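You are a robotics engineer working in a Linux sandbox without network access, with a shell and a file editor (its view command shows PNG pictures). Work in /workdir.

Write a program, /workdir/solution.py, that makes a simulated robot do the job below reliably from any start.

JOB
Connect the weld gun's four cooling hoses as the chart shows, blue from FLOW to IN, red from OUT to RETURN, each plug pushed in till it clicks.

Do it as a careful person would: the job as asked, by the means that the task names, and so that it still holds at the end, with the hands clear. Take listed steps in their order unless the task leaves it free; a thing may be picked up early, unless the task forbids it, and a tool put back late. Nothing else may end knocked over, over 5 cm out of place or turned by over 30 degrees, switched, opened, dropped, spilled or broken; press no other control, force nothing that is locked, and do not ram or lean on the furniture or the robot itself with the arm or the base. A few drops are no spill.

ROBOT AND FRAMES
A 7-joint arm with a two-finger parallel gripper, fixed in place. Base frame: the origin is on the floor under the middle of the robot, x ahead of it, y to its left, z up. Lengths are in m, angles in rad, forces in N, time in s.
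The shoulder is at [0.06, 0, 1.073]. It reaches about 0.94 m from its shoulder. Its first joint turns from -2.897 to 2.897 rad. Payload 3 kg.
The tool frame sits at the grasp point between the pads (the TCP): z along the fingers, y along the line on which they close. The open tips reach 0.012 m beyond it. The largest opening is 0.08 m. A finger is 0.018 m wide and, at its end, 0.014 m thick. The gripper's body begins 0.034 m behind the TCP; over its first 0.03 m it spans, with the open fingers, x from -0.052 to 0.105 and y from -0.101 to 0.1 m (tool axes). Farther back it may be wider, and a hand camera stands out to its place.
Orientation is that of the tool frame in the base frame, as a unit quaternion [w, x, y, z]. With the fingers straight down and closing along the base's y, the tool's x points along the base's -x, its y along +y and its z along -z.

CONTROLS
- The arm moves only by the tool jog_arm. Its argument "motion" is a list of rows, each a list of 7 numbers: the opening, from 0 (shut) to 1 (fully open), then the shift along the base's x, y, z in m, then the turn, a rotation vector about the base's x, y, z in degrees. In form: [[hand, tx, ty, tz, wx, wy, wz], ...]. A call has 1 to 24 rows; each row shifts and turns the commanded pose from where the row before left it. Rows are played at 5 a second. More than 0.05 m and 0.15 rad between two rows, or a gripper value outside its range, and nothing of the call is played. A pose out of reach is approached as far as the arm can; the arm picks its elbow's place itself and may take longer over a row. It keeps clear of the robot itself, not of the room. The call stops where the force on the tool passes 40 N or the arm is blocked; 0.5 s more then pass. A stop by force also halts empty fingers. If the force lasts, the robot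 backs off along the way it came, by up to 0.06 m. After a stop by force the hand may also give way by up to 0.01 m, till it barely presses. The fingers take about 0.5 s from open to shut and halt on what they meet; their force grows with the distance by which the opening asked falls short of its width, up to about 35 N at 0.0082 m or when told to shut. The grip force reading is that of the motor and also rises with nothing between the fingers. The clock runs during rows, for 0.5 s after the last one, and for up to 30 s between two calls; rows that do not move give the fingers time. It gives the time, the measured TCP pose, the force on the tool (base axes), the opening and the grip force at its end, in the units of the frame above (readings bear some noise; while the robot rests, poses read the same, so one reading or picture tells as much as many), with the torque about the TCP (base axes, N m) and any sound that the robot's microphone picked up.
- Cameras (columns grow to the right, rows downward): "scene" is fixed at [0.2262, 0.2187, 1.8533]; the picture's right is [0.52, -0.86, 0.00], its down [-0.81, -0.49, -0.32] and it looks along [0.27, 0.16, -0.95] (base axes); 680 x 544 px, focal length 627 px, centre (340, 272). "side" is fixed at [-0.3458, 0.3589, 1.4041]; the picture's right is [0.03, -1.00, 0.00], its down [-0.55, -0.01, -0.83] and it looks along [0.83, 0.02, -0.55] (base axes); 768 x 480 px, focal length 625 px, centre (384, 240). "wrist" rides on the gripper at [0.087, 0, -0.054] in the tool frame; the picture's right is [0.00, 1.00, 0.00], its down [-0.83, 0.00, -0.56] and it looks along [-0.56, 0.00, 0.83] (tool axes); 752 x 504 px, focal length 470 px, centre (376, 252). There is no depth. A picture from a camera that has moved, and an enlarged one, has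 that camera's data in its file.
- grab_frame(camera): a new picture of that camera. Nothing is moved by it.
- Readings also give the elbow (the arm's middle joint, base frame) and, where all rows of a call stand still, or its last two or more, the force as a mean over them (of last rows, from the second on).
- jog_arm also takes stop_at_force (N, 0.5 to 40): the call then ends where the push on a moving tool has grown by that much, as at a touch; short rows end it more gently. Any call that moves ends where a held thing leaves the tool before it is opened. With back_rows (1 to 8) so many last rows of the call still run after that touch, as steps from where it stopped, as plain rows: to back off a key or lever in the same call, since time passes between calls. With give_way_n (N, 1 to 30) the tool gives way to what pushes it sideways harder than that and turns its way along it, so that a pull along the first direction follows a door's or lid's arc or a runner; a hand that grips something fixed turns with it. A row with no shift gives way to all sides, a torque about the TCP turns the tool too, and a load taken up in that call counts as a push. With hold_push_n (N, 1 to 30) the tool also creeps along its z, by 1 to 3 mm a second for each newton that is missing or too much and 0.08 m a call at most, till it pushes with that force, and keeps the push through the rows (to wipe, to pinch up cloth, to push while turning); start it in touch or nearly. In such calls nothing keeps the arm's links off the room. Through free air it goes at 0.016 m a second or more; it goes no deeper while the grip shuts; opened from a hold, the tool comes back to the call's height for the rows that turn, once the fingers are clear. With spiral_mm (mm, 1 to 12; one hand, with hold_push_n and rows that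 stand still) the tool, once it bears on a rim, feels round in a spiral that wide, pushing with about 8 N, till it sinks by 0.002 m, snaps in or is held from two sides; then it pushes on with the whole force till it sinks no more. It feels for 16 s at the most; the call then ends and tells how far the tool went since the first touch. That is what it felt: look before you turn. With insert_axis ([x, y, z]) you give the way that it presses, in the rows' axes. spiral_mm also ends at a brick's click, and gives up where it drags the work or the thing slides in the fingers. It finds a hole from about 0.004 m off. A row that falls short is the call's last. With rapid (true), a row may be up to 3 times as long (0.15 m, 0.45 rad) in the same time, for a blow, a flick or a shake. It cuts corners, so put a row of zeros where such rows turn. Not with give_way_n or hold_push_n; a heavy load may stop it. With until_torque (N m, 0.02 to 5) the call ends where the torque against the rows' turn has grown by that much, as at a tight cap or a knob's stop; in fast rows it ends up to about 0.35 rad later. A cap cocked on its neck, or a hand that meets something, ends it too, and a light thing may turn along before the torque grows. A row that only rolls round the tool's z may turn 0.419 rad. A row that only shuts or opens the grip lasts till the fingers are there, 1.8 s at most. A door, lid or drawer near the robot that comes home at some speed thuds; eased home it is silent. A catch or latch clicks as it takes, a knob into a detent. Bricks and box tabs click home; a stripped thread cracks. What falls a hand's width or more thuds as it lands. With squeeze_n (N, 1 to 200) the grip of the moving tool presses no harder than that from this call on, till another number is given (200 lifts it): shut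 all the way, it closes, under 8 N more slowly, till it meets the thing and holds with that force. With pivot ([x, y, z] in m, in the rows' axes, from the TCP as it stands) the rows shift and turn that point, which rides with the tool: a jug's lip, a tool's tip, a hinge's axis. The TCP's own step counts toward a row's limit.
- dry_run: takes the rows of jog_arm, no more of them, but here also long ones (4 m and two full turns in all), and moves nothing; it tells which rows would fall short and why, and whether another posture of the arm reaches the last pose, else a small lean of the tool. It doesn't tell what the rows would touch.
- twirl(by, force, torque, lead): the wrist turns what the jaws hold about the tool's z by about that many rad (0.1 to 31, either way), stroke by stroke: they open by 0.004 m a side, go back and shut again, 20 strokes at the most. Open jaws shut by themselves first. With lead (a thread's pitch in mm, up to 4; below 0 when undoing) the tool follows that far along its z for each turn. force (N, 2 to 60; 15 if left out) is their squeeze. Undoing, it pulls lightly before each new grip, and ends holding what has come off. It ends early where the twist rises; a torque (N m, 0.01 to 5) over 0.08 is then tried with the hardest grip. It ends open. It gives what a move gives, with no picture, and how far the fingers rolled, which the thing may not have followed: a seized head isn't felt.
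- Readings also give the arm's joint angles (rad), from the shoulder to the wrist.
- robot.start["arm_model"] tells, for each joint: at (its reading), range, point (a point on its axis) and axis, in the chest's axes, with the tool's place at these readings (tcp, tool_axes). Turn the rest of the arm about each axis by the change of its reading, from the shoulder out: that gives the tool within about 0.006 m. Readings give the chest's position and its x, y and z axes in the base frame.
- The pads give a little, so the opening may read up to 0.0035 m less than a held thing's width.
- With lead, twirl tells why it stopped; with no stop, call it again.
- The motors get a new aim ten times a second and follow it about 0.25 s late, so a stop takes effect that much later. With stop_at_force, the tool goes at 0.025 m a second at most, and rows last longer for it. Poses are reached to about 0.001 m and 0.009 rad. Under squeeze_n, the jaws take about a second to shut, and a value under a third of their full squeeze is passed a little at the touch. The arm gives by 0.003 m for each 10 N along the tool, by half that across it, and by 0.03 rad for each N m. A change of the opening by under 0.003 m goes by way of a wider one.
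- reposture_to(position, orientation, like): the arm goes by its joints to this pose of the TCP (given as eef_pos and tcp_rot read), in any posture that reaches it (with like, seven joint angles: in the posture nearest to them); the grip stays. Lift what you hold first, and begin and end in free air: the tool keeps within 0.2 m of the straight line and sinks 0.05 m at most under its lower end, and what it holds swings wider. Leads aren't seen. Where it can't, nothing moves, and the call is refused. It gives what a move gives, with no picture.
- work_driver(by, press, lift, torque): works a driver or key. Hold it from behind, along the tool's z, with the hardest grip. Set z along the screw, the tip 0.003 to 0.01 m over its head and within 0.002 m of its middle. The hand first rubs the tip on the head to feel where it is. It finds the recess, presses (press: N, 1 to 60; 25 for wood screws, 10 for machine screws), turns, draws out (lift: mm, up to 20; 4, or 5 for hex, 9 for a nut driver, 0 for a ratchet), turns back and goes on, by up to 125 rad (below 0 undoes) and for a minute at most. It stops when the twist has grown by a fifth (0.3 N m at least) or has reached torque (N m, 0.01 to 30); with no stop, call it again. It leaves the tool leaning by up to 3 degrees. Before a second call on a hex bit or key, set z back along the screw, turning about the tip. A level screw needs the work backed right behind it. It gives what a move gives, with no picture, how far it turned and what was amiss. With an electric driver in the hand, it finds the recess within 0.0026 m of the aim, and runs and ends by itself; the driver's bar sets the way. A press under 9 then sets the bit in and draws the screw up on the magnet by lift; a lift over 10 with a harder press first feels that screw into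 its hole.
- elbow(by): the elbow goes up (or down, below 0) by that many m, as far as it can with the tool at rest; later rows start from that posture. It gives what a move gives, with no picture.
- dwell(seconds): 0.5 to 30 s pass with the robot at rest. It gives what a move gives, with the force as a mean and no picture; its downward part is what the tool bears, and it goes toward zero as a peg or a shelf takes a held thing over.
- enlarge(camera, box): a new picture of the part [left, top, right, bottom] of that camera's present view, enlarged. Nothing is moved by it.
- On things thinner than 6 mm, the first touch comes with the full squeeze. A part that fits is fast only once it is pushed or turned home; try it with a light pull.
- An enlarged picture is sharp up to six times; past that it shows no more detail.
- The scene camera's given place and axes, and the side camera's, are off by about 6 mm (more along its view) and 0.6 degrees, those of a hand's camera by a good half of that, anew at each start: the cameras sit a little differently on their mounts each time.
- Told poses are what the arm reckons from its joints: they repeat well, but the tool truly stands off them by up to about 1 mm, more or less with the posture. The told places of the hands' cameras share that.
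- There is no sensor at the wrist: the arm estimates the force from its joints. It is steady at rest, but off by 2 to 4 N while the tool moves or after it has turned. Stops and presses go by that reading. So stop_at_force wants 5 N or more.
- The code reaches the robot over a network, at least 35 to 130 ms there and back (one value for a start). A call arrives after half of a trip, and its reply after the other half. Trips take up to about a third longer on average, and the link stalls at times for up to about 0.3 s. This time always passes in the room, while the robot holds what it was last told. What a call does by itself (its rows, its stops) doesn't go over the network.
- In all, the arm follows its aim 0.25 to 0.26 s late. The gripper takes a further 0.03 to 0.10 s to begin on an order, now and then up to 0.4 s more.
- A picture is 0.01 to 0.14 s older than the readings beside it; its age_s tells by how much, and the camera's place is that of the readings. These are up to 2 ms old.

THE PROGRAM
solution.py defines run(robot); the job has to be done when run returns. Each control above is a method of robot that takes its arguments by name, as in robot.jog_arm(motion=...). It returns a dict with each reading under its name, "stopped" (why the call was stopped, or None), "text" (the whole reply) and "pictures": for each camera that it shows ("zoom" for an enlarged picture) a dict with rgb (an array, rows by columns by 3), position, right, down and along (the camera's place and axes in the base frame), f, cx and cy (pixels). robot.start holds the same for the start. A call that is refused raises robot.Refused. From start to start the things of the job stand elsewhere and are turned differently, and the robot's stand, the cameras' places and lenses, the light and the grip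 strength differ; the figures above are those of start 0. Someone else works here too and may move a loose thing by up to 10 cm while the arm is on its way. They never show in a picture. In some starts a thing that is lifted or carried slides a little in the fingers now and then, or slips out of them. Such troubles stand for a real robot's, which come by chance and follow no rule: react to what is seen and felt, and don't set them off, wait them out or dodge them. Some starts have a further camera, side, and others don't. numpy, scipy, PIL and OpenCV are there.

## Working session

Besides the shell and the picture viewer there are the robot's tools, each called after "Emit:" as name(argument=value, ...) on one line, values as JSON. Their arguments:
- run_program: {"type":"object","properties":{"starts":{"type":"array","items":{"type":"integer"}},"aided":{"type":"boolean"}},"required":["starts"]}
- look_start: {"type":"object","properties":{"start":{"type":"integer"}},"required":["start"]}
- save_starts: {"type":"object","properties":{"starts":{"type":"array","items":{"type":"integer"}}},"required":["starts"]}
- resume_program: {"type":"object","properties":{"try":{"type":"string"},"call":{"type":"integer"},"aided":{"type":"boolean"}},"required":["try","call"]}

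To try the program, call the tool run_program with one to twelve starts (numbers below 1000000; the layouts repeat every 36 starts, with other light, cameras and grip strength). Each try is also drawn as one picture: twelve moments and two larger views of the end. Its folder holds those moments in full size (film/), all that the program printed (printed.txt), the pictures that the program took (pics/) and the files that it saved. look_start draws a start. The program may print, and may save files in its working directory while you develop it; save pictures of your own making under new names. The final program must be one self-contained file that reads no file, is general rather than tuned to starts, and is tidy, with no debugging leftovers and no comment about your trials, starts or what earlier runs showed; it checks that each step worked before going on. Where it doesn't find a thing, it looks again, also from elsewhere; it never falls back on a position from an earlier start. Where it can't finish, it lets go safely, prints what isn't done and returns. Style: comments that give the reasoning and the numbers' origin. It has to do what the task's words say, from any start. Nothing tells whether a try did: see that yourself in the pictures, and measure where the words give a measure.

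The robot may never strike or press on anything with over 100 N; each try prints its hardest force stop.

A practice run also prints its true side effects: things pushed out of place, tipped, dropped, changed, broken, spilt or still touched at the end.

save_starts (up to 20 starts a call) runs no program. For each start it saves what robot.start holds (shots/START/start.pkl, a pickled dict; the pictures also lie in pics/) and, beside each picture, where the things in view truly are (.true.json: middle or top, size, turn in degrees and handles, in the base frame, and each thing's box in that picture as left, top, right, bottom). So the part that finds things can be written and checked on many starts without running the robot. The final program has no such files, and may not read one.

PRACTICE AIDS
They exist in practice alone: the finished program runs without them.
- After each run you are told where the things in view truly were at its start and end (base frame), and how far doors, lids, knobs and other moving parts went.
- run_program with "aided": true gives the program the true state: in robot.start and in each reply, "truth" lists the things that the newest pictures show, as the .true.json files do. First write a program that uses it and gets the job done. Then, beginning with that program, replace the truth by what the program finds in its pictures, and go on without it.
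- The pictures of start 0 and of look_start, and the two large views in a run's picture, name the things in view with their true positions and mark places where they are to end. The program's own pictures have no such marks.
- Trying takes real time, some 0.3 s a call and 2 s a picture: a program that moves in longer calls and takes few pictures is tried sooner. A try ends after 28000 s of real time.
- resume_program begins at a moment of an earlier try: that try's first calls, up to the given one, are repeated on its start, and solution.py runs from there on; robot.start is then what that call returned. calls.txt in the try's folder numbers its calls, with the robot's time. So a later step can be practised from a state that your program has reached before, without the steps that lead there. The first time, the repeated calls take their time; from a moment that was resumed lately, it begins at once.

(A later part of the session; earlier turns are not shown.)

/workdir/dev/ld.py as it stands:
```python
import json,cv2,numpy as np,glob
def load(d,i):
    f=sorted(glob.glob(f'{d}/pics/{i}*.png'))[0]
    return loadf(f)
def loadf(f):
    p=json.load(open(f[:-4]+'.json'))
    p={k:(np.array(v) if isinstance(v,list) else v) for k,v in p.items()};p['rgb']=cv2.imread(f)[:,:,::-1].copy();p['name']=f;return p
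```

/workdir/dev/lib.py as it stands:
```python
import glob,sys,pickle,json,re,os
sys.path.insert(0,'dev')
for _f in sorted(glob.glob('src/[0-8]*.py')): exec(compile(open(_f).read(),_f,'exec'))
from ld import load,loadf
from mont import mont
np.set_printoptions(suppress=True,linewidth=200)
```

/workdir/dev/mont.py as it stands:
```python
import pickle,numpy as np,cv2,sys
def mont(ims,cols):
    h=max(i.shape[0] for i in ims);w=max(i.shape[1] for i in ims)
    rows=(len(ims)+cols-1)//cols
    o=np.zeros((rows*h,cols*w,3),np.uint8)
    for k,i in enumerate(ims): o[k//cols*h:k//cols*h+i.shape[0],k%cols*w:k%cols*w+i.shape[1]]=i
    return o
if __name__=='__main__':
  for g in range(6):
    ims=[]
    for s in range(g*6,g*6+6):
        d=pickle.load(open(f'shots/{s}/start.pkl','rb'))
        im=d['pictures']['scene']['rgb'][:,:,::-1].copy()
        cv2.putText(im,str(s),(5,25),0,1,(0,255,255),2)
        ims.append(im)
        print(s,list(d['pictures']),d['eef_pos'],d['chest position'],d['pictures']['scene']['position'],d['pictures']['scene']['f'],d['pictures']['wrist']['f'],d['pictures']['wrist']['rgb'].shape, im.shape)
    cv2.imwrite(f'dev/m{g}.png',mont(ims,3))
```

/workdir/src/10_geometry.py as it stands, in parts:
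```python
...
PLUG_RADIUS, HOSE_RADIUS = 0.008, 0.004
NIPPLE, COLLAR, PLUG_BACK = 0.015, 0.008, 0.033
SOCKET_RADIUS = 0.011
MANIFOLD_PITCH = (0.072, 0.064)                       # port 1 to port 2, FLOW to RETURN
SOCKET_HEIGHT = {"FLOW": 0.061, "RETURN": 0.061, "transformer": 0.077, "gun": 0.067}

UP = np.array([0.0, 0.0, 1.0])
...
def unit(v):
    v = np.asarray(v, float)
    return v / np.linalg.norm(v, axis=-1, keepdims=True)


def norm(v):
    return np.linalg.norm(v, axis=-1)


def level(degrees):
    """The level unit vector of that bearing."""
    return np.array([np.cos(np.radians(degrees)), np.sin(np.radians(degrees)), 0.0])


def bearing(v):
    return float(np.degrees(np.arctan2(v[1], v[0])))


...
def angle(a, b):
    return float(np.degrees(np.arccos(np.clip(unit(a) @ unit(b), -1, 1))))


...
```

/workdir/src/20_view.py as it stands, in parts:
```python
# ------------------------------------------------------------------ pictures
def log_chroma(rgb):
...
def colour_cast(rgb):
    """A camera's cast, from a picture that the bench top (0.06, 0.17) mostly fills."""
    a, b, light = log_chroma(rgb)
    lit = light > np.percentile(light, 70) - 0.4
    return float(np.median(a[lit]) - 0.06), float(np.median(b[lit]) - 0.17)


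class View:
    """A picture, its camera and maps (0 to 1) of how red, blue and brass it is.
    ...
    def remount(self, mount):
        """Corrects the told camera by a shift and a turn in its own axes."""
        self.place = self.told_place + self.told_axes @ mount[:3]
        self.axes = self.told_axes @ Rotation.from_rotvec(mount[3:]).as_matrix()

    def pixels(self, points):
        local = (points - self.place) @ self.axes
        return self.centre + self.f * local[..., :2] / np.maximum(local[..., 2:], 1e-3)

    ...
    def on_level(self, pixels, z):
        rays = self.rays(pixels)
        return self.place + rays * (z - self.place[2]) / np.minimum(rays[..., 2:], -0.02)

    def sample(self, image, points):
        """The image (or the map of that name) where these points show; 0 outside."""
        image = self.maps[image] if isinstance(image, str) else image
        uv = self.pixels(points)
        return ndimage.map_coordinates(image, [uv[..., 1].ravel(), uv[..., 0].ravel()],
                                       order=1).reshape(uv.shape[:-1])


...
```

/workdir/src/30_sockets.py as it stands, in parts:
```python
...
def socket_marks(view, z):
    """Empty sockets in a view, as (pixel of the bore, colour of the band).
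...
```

```bash
cd /workdir; cat > dev/t5.py <<'E'
exec(open('dev/lib.py').read())
out=pickle.load(open('dev/surv.pkl','rb'))
for d in sorted(glob.glob('runs/007_*')):
    P=[loadf(f) for f in sorted(glob.glob(d+'/pics/*wrist.png'))[1:]]
    s,mt,cast=out[d];V=[View(p,cast,mt) for p in P];X=np.array(list(s.values()))
    pr=[(v,int(np.argmin(norm(v.pixels(X)-px))),px) for v in V for px,c in socket_marks(v,.807)]
    for use in ([],[0],[1],[0,1],[0,1,2,3]):
        m=np.zeros(4);m[use]=1
        def err(x):
            for v in V: v.remount(x[:6])
            Y=x[10:].reshape(-1,3);o=[];e=x[6:10]*m
            for v,k,px in pr:
                n=(v.pixels(Y[k])-v.centre)/v.f;o.append((v.centre+e[2:]*470+v.f*n*(1+e[0]+e[1]*(n@n))-px)/.3)
            return np.concatenate(o+[x[:3]/.005,x[3:6]/.007,x[6:10]/[.02,.1,.01,.01]])
        r=least_squares(err,np.r_[mt,0,0,0,0,X.ravel()],x_scale=.001)
        print(d[-7:],use,'rms %.2f'%(np.sqrt(np.mean(r.fun[:-10]**2)*2)*.3),(r.x[:10]*1000).round(1),r.x[10:].reshape(-1,3)[:4].mean(0).round(4)) if len(use)==2 else print('   ',use,'rms %.2f'%(np.sqrt(np.mean(r.fun[:-10]**2)*2)*.3),end='\n' if len(use)==4 else ' ')
print(np.sqrt(np.diag(np.linalg.inv(r.jac.T@r.jac)))[:13]*1000)
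E
python3 dev/t5.py
```

```text
    [] rms 0.29     [0] rms 0.29     [1] rms 0.29 start10 [0, 1] rms 0.29 [-3.7  0.7  1.8  2.3  4.9 -1.7  1.8  0.3  0.  -0. ] [0.6371 0.4248 0.801 ]
    [0, 1, 2, 3] rms 0.24
    [] rms 0.39     [0] rms 0.37     [1] rms 0.38 start11 [0, 1] rms 0.37 [ 2.  -3.9 -3.3 -8.3 -3.5  1.3  4.1 -0.5 -0.   0. ] [0.6017 0.3194 0.8008]
    [0, 1, 2, 3] rms 0.34
    [] rms 0.40     [0] rms 0.40     [1] rms 0.40 start14 [0, 1] rms 0.39 [ 5.5  1.8 -5.3 -0.  -2.7 -2.8 -0.7  1.6 -0.  -0. ] [0.6738 0.3904 0.8018]
    [0, 1, 2, 3] rms 0.38
    [] rms 0.22     [0] rms 0.22     [1] rms 0.22 start16 [0, 1] rms 0.22 [ 0.4  0.1  5.3 -2.4 -2.6  0.5 -1.1  1.4  0.  -0. ] [0.4959 0.4253 0.802 ]
    [0, 1, 2, 3] rms 0.22
    [] rms 0.80     [0] rms 0.73     [1] rms 0.74 _start2 [0, 1] rms 0.72 [-4.   0.3  5.6  0.7  3.  -2.1 -8.2 -4.6 -0.  -0. ] [0.5669 0.4964 0.8   ]
    [0, 1, 2, 3] rms 0.65
    [] rms 0.42     [0] rms 0.42     [1] rms 0.42 start25 [0, 1] rms 0.42 [ 0.9 -3.1 -1.9  2.7 -0.7  1.1  0.8 -0.5  0.  -0. ] [0.567  0.4967 0.7995]
    [0, 1, 2, 3] rms 0.37
    [] rms 0.29     [0] rms 0.29     [1] rms 0.29 start28 [0, 1] rms 0.29 [ 0.2  4.8 -0.8  4.1 -3.  -5.9 -0.5  0.   0.  -0. ] [0.5314 0.4617 0.8029]
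    [0, 1, 2, 3] rms 0.25
    [] rms 0.46     [0] rms 0.46     [1] rms 0.46 start29 [0, 1] rms 0.46 [-1.   1.6 -7.7  4.1  0.  -7.3 -3.2  0.5 -0.  -0. ] [0.6373 0.3552 0.8012]
    [0, 1, 2, 3] rms 0.45
    [] rms 0.94     [0] rms 0.93     [1] rms 0.94 _start3 [0, 1] rms 0.93 [ 2.6 -3.7  4.1 -5.1  3.  -1.8  6.3 -2.2  0.  -0. ] [0.6025 0.3901 0.7994]
    [0, 1, 2, 3] rms 0.92
    [] rms 0.58     [0] rms 0.58     [1] rms 0.58 _start5 [0, 1] rms 0.58 [-4.3 -2.1 -3.8 -0.6  8.   1.1  2.4 -3.1  0.  -0. ] [0.4966 0.4267 0.7996]
    [0, 1, 2, 3] rms 0.57
    [] rms 0.31     [0] rms 0.28     [1] rms 0.30 _start6 [0, 1] rms 0.28 [ 0.9  1.   9.9 -2.6  2.3 -4.9 -4.1 -0.6 -0.   0. ] [0.4958 0.4968 0.8024]
    [0, 1, 2, 3] rms 0.26
    [] rms 0.40     [0] rms 0.40     [1] rms 0.40 _start8 [0, 1] rms 0.40 [ 0.1  0.6  9.3 -3.   0.3  9.1  0.6  0.4  0.  -0. ] [0.6023 0.3191 0.8001]
    [0, 1, 2, 3] rms 0.32
[0.16451824 0.31813052 0.80429598 2.38287804 0.72108305 0.34364102 2.50117078 1.41129035 1.00800484 2.4604162  0.09435811 0.10059772 0.33575579]
```

```bash
cd /workdir; sed -i 's/"transformer": 0.077/"transformer": 0.083/' src/10_geometry.py; cat > dev/t6.py <<'E'
exec(open('dev/lib.py').read())
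out=pickle.load(open('dev/surv.pkl','rb'))
d='runs/007_start16';P=[loadf(f) for f in sorted(glob.glob(d+'/pics/*wrist.png'))[1:]]
s,mt,cast=out[d];V=[View(p,cast,mt) for p in P]
M=np.mean([s[k] for k in s if k[0] in 'FR'],0)-UP*.061;B=np.array([level(-45),level(45),UP])
boxes=[(-.058,.058,-.058,-.020,.037),(-.058,.058,.006,.044,.037),(-.066,.066,-.068,.056,.005),(-.084,-.058,-.048,.034,.026),
(-.275,-.165,-.060,.046,.059),(-.285,-.155,-.070,.056,.005),(-.300,-.275,-.042,.028,.04),
(.128,.222,-.028,.016,.043),(.118,.322,-.042,.030,.005),(.222,.335,-.019,.007,.037),(.314,.332,-.015,.003,.080)]
ims=[]
for k in [1,2,4,6]:
    im=cv2.resize(P[k]['rgb'][...,::-1],None,fx=1.3,fy=1.3,interpolation=cv2.INTER_CUBIC)
    for a,b,c,e,h in boxes:
        X=M+np.array([[a,c,h],[b,c,h],[b,e,h],[a,e,h]])@B
        cv2.polylines(im,[np.round((V[k].pixels(X)+.5)*1.3-.5).astype(np.int32)],True,(0,255,0),1)
    ims.append(im[:560])
cv2.imwrite('dev/v.png',mont(ims,2))
for n,c,y in [(2,[.784,.601],-47),(3,[.824,.498],-24),(5,[.603,.601],-49),(6,[.699,.647],-60),(8,[.653,.528],-42),(10,[.833,.561],-42),(11,[.78,.428],-54),(14,[.864,.481],-42),(16,[.705,.563],-57),(25,[.645,.708],-41),(28,[.718,.61],-29),(29,[.839,.515],-51)]:
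    s=out[f'runs/007_start{n}'][0];M=np.mean([s[k] for k in s if k[0] in 'FR'],0);c=np.r_[c,M[2]]
    print(n,(B@(c-M))[:2].round(3),y+45,[(B@(c+level(y)*k*.21-level(y+90)*.0965-M))[:2].round(3) for k in (-1,1)])
E
python3 dev/t6.py
```

```text
2 [0.08  0.228] -2 [array([-0.134,  0.139]), array([0.286, 0.124])]
3 [0.08  0.233] 21 [array([-0.081,  0.067]), array([0.311, 0.218])]
5 [-0.048  0.199] -4 [array([-0.264,  0.117]), array([0.155, 0.088])]
6 [0.037 0.25 ] -15 [array([-0.19 ,  0.211]), array([0.215, 0.102])]
8 [-0.112  0.184] 3 [array([-0.316,  0.076]), array([0.103, 0.098])]
10 [0.042 0.235] 3 [array([-0.162,  0.127]), array([0.257, 0.149])]
11 [0.049 0.203] -9 [array([-0.173,  0.14 ]), array([0.242, 0.075])]
14 [0.07  0.198] 3 [array([-0.134,  0.091]), array([0.285, 0.113])]
16 [0.05  0.245] -12 [array([-0.175,  0.194]), array([0.236, 0.107])]
25 [-0.094  0.205] 4 [array([-0.297,  0.094]), array([0.122, 0.123])]
28 [0.027 0.237] 16 [array([-0.148,  0.086]), array([0.256, 0.202])]
29 [0.03  0.256] -6 [array([-0.189,  0.182]), array([0.228, 0.138])]
```

View /workdir/dev/v.png

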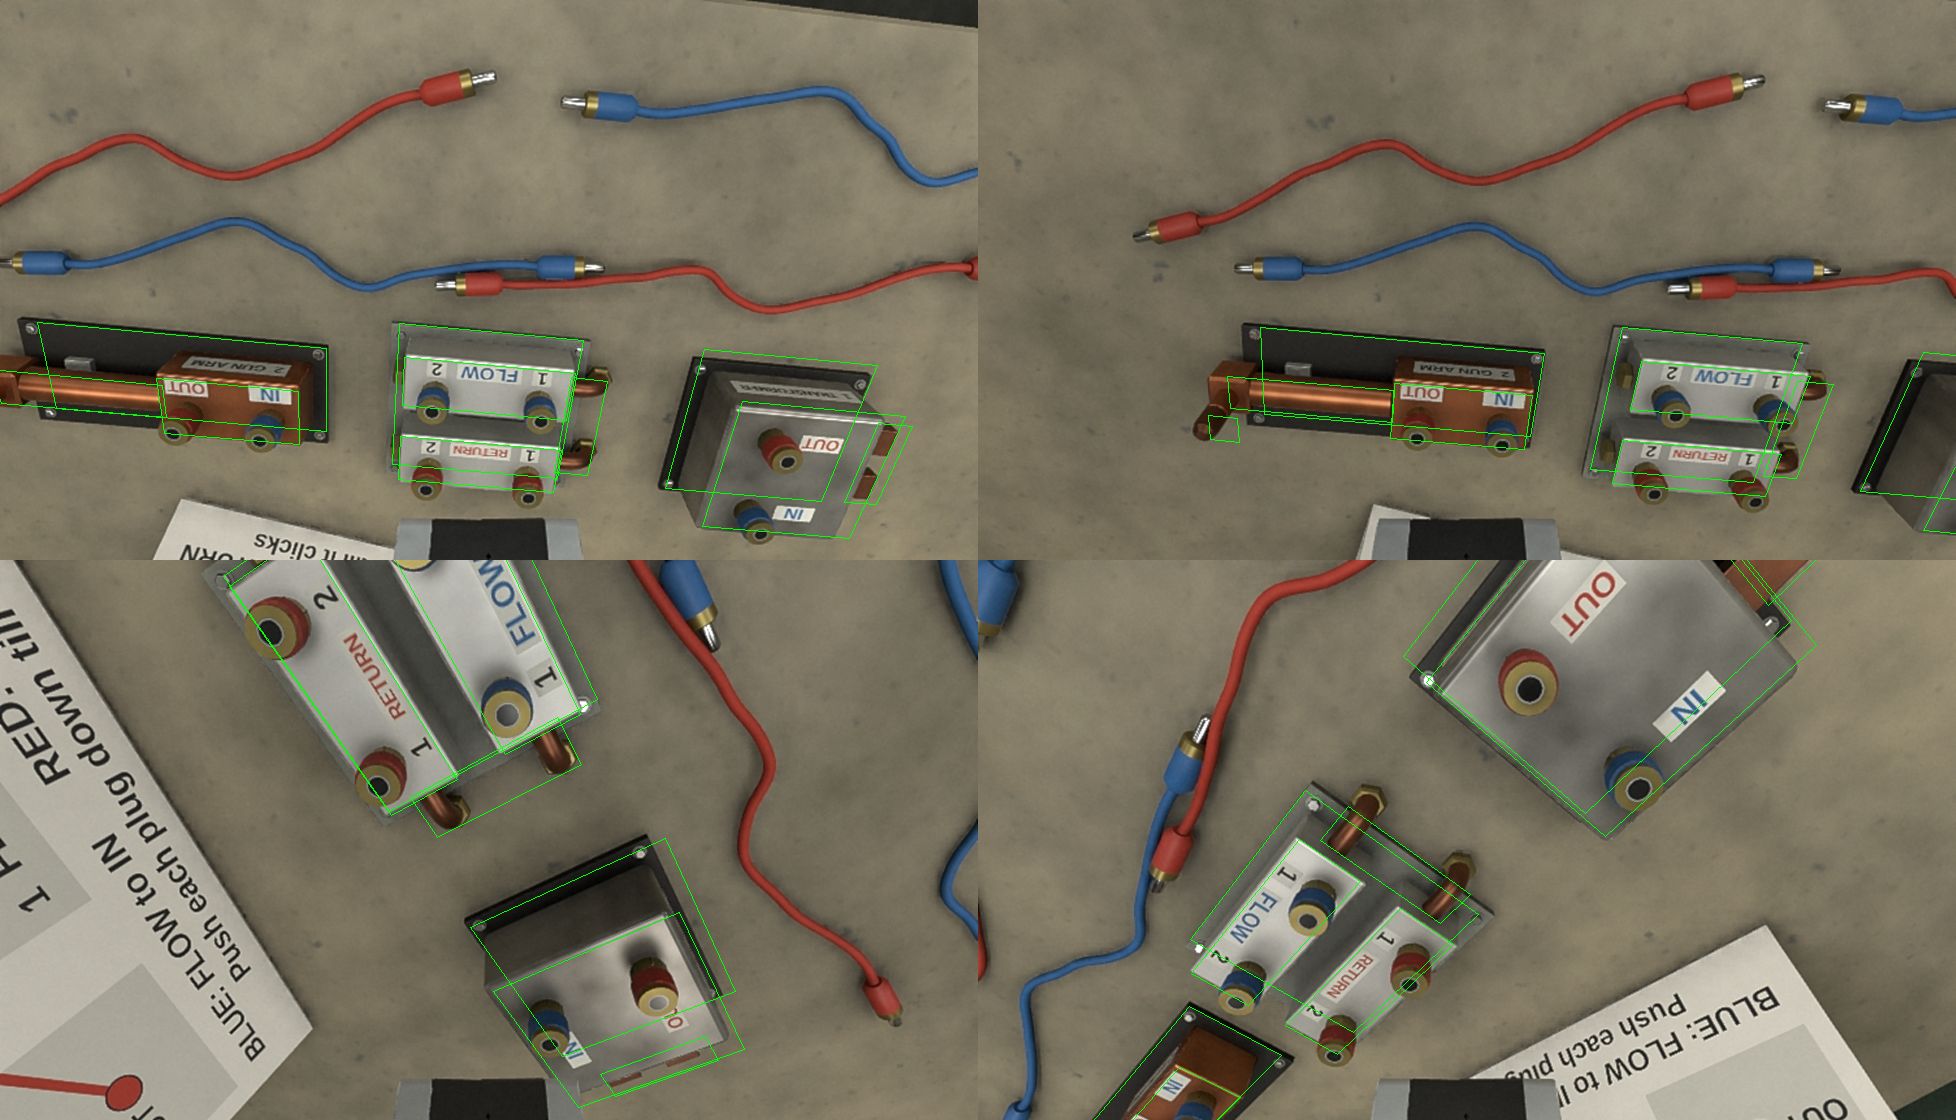

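```bash
cd /workdir; cat > src/40_plugs.py <<'E'
# --------------------------------------------------------------------- plugs
class Plug:
    """A plug's colour, place (see above), the way its tip points, and how well it showed."""

    def __init__(self, colour, place, way, score=1.0):
        self.colour, self.place, self.way, self.score = colour, place, way, score

    def along(self, distance):
        return self.place + np.multiply.outer(distance, self.way)


def plug_score(view, colour, place, way):
    """How much like a plug (up to 1) each of these poses looks in a view.

    A plug is twice as thick as its hose, and ends in brass. Two hoses side by side
    lack the brass, a socket's band the length.
    """
    side = unit(np.cross(way, view.place - place) + 1e-9)
    near = np.cross(side, way)

    def mean(name, spots):
        t, s, n = np.array(spots).T[..., None]
        points = place[..., None, :] + t * way[..., None, :] + s * side[..., None, :] + n * near[..., None, :]
        return view.sample(name, points).mean(-1)

    sleeve = mean(colour, [(t, s, n) for t in (-0.011, -0.019, -0.027)
                           for s, n in ((-0.0058, 0.0055), (0, 0.008), (0.0058, 0.0055))])
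    collar = mean("brass", [(-0.004, s, 0.007) for s in (-0.0045, 0, 0.0045)])
    flanks = mean(colour, [(t, s, 0) for t in (-0.012, -0.026) for s in (-0.011, 0.011)])
    hose = mean(colour, [(-0.037, 0, 0.004), (-0.044, 0, 0.004)])
    return sleeve ** 2 * (0.3 + 0.7 * np.minimum(collar * 1.5, 1)) * (1 - 0.5 * flanks) * (0.6 + 0.4 * hose)


def fit_plug(views, plug, bench_z):
    """Fits the outline of the sleeve and of the hose's root to the colour maps."""
    other = "red" if plug.colour == "blue" else "blue"
    across = unit(np.cross(plug.way, UP + 1e-3))
    turns = np.array([across, np.cross(plug.way, across)])
    patches = []
    for view in views:
        ends = view.pixels(plug.along(np.array([-0.004, -0.032])))
        reach = view.f * 0.013 / norm(plug.place - view.place)
        low = np.maximum(ends.min(0) - reach, 0).astype(int)
        high = np.minimum(ends.max(0) + reach, view.light.shape[::-1]).astype(int)
        uv = np.mgrid[low[0]:high[0], low[1]:high[1]].reshape(2, -1).T
        span = ends[1] - ends[0]
        share = np.clip((uv - ends[0]) @ span / (span @ span + 1e-9), 0, 1)
        uv = uv[norm(uv - ends[0] - share[:, None] * span) < reach]
        uv = uv[view.maps[other][uv[:, 1], uv[:, 0]] < 0.5]       # another hose may hide it
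        patches.append((view, view.rays(uv), view.maps[plug.colour][uv[:, 1], uv[:, 0]]))

    def pose(x):
        return plug.place + x[:3], unit(plug.way + x[3:] @ turns)

    def errors(x):
        place, way = pose(x)
        # One view tells the distance poorly; then it counts that a plug rests on the bench.
        lowest = min(place[2] + way[2] * NIPPLE - 0.002, place[2] - way[2] * 0.02 - PLUG_RADIUS)
        out = [[(lowest - bench_z) / 0.01], x[3:] / 0.3]
        for view, rays, seen in patches:
            # For each ray: its distance from the axis, and where along the axis it passes.
            offset, cos = view.place - place, rays @ way
            sin = np.sqrt(np.maximum(1 - cos ** 2, 0.02))
            miss = np.abs(rays @ np.cross(way, offset)) / sin
            passes = (offset @ way - cos * (rays @ offset)) / sin ** 2

            def inside(radius, back):
                run = np.sqrt(np.maximum(radius ** 2 - miss ** 2, 0)) * cos / sin
                return np.minimum(radius - miss, sin * np.minimum(run - passes - COLLAR,
                                                                  passes + np.abs(run) + back))

            depth = np.max([inside(PLUG_RADIUS, 0.030), inside(0.006, PLUG_BACK), inside(HOSE_RADIUS, 1)], 0)
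            out.append(0.5 + 0.5 * np.tanh(depth * view.f / norm(offset)) - seen)
        return np.concatenate(out)

    fit = least_squares(errors, np.zeros(5), x_scale=[0.001] * 3 + [0.05] * 2, loss="soft_l1",
                        f_scale=0.5, max_nfev=30)
    return Plug(plug.colour, *pose(fit.x))


def find_plugs(views, colour, bench_z, wanted=lambda point: True):
    """The plugs of one colour that these views show, lying, leaning or hanging."""
    heights = bench_z + np.array([8, 15, 22, 29, 37, 46, 56, 67, 79, 92, 106, 122, 140]) / 1000
    ways = np.array([level(a) * np.cos(dip) - UP * np.sin(dip)
                     for a in range(0, 360, 15) for dip in np.radians([-20, 0, 25, 50, 75])])

    def judge(place, way):
        """Mean score in the views that have the whole plug in frame, and which these are."""
        framed = np.array([v.sample("seen", place) * v.sample("seen", place - way * 0.04) > 0.99
                           for v in views])
        scores = np.array([plug_score(v, colour, place, way) for v in views])
        # The 0.15 makes a pose that two views bear out count for more than one seen once.
        return (scores * framed).sum(0) / (framed.sum(0) + 0.15), framed

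    plugs = []
    for view in views:
        # Seeds are the thickest places of the colour's area.
        thickness = cv2.distanceTransform((view.maps[colour] > 0.5).astype(np.uint8), cv2.DIST_L2, 5)
        peaks = np.argwhere((thickness > 3) & (thickness == ndimage.maximum_filter(thickness, 9)))
        tried = []
        for row, column in sorted(peaks, key=lambda p: -thickness[p[0], p[1]]):
            pixel, size = np.array([column, row]), thickness[row, column]
            middles = np.array([view.on_level(pixel, z) for z in heights])
            radii = size * ((middles - view.place) @ view.axes[:, 2]) / view.f
            middles = np.array([m for m, r in zip(middles, radii) if 0.006 < r < 0.0135 and wanted(m)])
            known = tried + [view.pixels(p.along(-0.02)) for p in plugs if p.score > 0.7]
            if not len(middles) or any(norm(pixel - k) < 1.3 * size for k in known):
                continue
            tried.append(pixel)
            places = middles[:, None, None] + np.array([0.014, 0.02, 0.026])[:, None, None] * ways
            all_ways = np.broadcast_to(ways, places.shape).reshape(-1, 3)
            places = places.reshape(-1, 3)
            afloat = np.abs(places[:, 2] - bench_z - 0.01)        # breaks ties toward the bench
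            best = np.argmax(judge(places, all_ways)[0] - afloat - 0.03 * np.abs(all_ways[:, 2]))
            plug = Plug(colour, places[best], all_ways[best])
            for least in (0.3, 0.4):
                score, framed = judge(plug.place, plug.way)
                if score > least:
                    plug = fit_plug([v for v, ok in zip(views, framed) if ok], plug, bench_z)
            plug.score = float(judge(plug.place, plug.way)[0])
            if plug.score > 0.45:
                plugs.append(plug)
    kept = []
    for plug in sorted(plugs, key=lambda p: -p.score):
        if all(norm(plug.along(-0.02) - p.along(-0.02)) > 0.012 for p in kept):
            kept.append(plug)
    return kept


E
cat > dev/t7.py <<'E'
exec(open('dev/lib.py').read())
import time
out=pickle.load(open('dev/surv.pkl','rb'))
for d in sorted(glob.glob('runs/007_*')):
    n=int(d.split('start')[1])
    P=[loadf(f) for f in sorted(glob.glob(d+'/pics/*wrist.png'))[1:]]
    s,mt,cast=out[d];V=[View(p,cast,mt) for p in P[:3]]
    T={tuple(t['centre']):t for cc in ['scene','side'] for t in json.load(open(f'shots/{n}/pics/000_{cc}.true.json'))['things'] if 'plug' in t['name']}
    t0=time.time();o=[]
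    for c in ('red','blue'):
        for p in find_plugs(V,c,s['FLOW 1'][2]-.061):
            t=min(T.values(),key=lambda t:norm(t['centre']-p.along(-.008)))
            o.append('%.2f%s y%.0f d%.0f'%(p.score,str(np.round((p.along(-.008)-t['centre'])*1000).astype(int).tolist()).replace(' ',''),(bearing(p.way)-t['yaw'])%180-90,90-angle(p.way,-UP)))
    print(n,len(o),'%.1fs'%(time.time()-t0),' | '.join(o))
v=View(pickle.load(open('shots/0/start.pkl','rb'))['pictures']['side'])
for px,z in [((177,88),1.005),((345,41),1.005),((240,240),.74),((393,168),.74)]: print((v.on_level(px,z)-[.858,.589,0])@level(49))
E
python3 dev/t7.py
```

```text
10 5 0.8s 0.87[7,-6,-15] y-7 d-8 | 0.83[-3,0,3] y3 d-16 | 0.67[0,-4,5] y-7 d-14 | 0.94[-3,1,4] y2 d-16 | 0.93[1,-4,0] y14 d-9
11 6 0.9s 0.87[-5,13,-17] y-2 d4 | 0.87[7,-6,-12] y-2 d9 | 0.73[0,-3,5] y-3 d-16 | 0.73[-2,2,5] y-3 d-16 | 0.87[-1,-3,6] y-13 d-29 | 0.81[-3,1,4] y2 d-16
14 8 0.8s 0.87[-6,12,-19] y-2 d-1 | 0.87[11,-4,-14] y-0 d10 | 0.76[2,-1,4] y-5 d-15 | 0.73[-1,1,4] y-0 d-16 | 0.93[-1,3,2] y2 d-12 | 0.93[1,-2,3] y-7 d-14 | 0.72[0,3,5] y-5 d-13 | 0.60[10,-2,-10] y-7 d-12
16 8 0.8s 0.88[0,-4,4] y-8 d-13 | 0.87[-5,8,-10] y3 d-14 | 0.87[14,-5,-20] y-3 d-5 | 0.80[-3,1,5] y-1 d-15 | 0.93[2,-3,2] y-6 d-11 | 0.87[-6,6,-10] y-2 d8 | 0.83[-3,0,5] y3 d-16 | 0.73[1,-2,5] y-3 d-15
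2 8 0.7s 0.87[-6,15,-19] y1 d-11 | 0.87[5,-5,-6] y-9 d-20 | 0.78[-2,1,0] y-12 d-16 | 0.76[0,-3,0] y-6 d-15 | 0.87[-9,9,-14] y-3 d5 | 0.87[10,-7,-17] y1 d7 | 0.76[0,-2,0] y-4 d-13 | 0.73[-3,0,0] y-0 d-14
25 8 0.8s 0.89[1,-3,1] y-9 d-17 | 0.87[-5,3,-5] y-44 d-19 | 0.87[16,-8,-21] y11 d3 | 0.71[-1,0,4] y-3 d-19 | 0.87[18,-5,-26] y-4 d-8 | 0.87[-7,16,-22] y-2 d0 | 0.75[-3,0,2] y2 d-14 | 0.57[1,-3,2] y-4 d-15
28 8 0.8s 0.87[-7,5,-9] y-31 d-14 | 0.87[10,-6,-17] y-3 d-3 | 0.83[2,-1,6] y-65 d-19 | 0.76[-1,1,6] y0 d-17 | 0.87[-4,15,-15] y-2 d4 | 0.87[10,-1,-7] y2 d10 | 0.78[0,-2,7] y15 d-10 | 0.53[5,-1,-1] y-35 d55
29 7 0.7s 0.87[-3,8,-10] y-5 d10 | 0.87[5,-5,-10] y-1 d9 | 0.78[-1,2,4] y-0 d-14 | 0.74[-1,-2,4] y-6 d-14 | 0.93[0,-2,4] y-8 d-10 | 0.87[5,-3,-7] y2 d9 | 0.73[-3,1,3] y2 d-13
3 7 0.9s 0.88[-2,1,3] y-1 d-16 | 0.87[-6,8,-15] y-4 d5 | 0.79[1,-3,3] y-8 d-16 | 0.87[11,-4,-13] y-0 d5 | 0.87[-4,8,-12] y-2 d7 | 0.82[3,-2,-3] y-22 d46 | 0.71[0,-3,3] y-2 d-12
5 8 0.8s 0.87[-5,14,-16] y-3 d2 | 0.87[8,-4,-14] y1 d10 | 0.75[-2,1,2] y3 d-16 | 0.61[0,-3,3] y-6 d-15 | 0.87[-7,10,-15] y-2 d2 | 0.87[13,-5,-19] y-3 d-4 | 0.75[-2,1,2] y4 d-14 | 0.72[0,-3,3] y-4 d-14
6 7 1.0s 0.87[-3,13,-15] y-5 d8 | 0.87[9,-11,-19] y-2 d-2 | 0.84[-2,2,4] y1 d-15 | 0.73[0,-2,5] y-6 d-16 | 0.87[16,-8,-18] y-6 d-10 | 0.70[0,-1,5] y-5 d-14 | 0.65[-2,1,5] y3 d-14
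8 6 0.8s 0.87[-3,6,-11] y-49 d8 | 0.82[-2,0,2] y1 d-16 | 0.79[0,-3,2] y-9 d-14 | 0.93[0,-2,2] y-6 d-12 | 0.87[11,-6,-16] y-5 d-11 | 0.73[-2,1,2] y2 d-14
0.06393072116728138
0.05154337081472911
-0.08168244393562397
-0.09654834583593222
```

```bash
cd /workdir; python3 - <<'E'
s=open('src/40_plugs.py').read()
a=s.index("            def inside(radius, back):");b=s.index("            out.append(0.5")
s=s[:a]+'''            def run(radius):
                """How far along the axis a ray goes from that radius to where it passes."""
                return np.sqrt(np.maximum(radius ** 2 - miss ** 2, 0)) * cos / sin

            depth = np.max([np.minimum(radius - miss, sin * (passes + np.abs(run(radius)) + back))
                            for radius, back in SLEEVE_STEPS], axis=0)
            depth = np.minimum(depth, sin * (run(PLUG_RADIUS) - passes - COLLAR))
'''+s[b:]
open('src/40_plugs.py','w').write(s)
s=open('src/10_geometry.py').read()
s=s.replace("SOCKET_RADIUS =","SLEEVE_STEPS = ((PLUG_RADIUS, 0.030), (0.006, PLUG_BACK), (HOSE_RADIUS, 1.0))   # radius, reach\nSOCKET_RADIUS =")
open('src/10_geometry.py','w').write(s)
E
cat > dev/t8.py <<'E'
exec(open('dev/lib.py').read())
mt=np.array([-0.0014,0.0012,0.0017,0.0025,0,0.0008])
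P=[load('runs/003_start0',i) for i in ['018','021','024','013']]
cast=colour_cast(P[0]['rgb']);ims=[]
for p in P:
  v=View(p,cast,mt)
  for c,o in [([.446,.45,.748],[.271,.767,.748]),([.383,.435,.748],[.206,.751,.748])]:
    c=np.array(c);d=unit(c-o);s=np.cross(UP,d)
    t,w=np.meshgrid(np.arange(-.045,.03,.0001),np.arange(-.014,.014,.0001));G=c+t[...,None]*d+w[...,None]*s
    im=np.stack([v.sample(p['rgb'][...,k].astype(float),G) for k in (2,1,0)],-1).astype(np.uint8)
    m=(np.maximum(v.sample('red',G),v.sample('blue',G))>.5).astype(np.uint8);cv2.drawContours(im,cv2.findContours(m,1,1)[0],-1,(0,255,0),1)
    for k in range(0,750,50): cv2.line(im,(k,0),(k,30),(255,255,255))
    print(m[:,330].sum()/10,m[:,100].sum()/10,[(np.nonzero(m.sum(0)>q)[0][[0,-1]]/10-45) for q in (100,140)] if m.sum()>9999 else '')
    ims.append(im)
cv2.imwrite('dev/v.png',mont(ims,2))
E
python3 dev/t8.py
```

```text
16.2 0.0 [array([-23.4,   1. ]), array([-20.9,   0.8])]
15.6 6.0 [array([-23.3,   0.7]), array([-20.7,   0.5])]
17.2 6.5 [array([-22.6,   2.8]), array([-20.5,   2.7])]
16.0 0.0 [array([-22.7,   1.8]), array([-20.1,   1.5])]
18.5 7.0 [array([-23. ,   2.9]), array([-21.2,   2.9])]
16.2 0.0 [array([-20. ,   1.4]), array([-20. ,   1.3])]
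16.5 6.0 [array([-22.6,   2.2]), array([-20.2,   2. ])]
17.5 0.0 [array([-23.1,   1.8]), array([-21.2,   1.6])]
```

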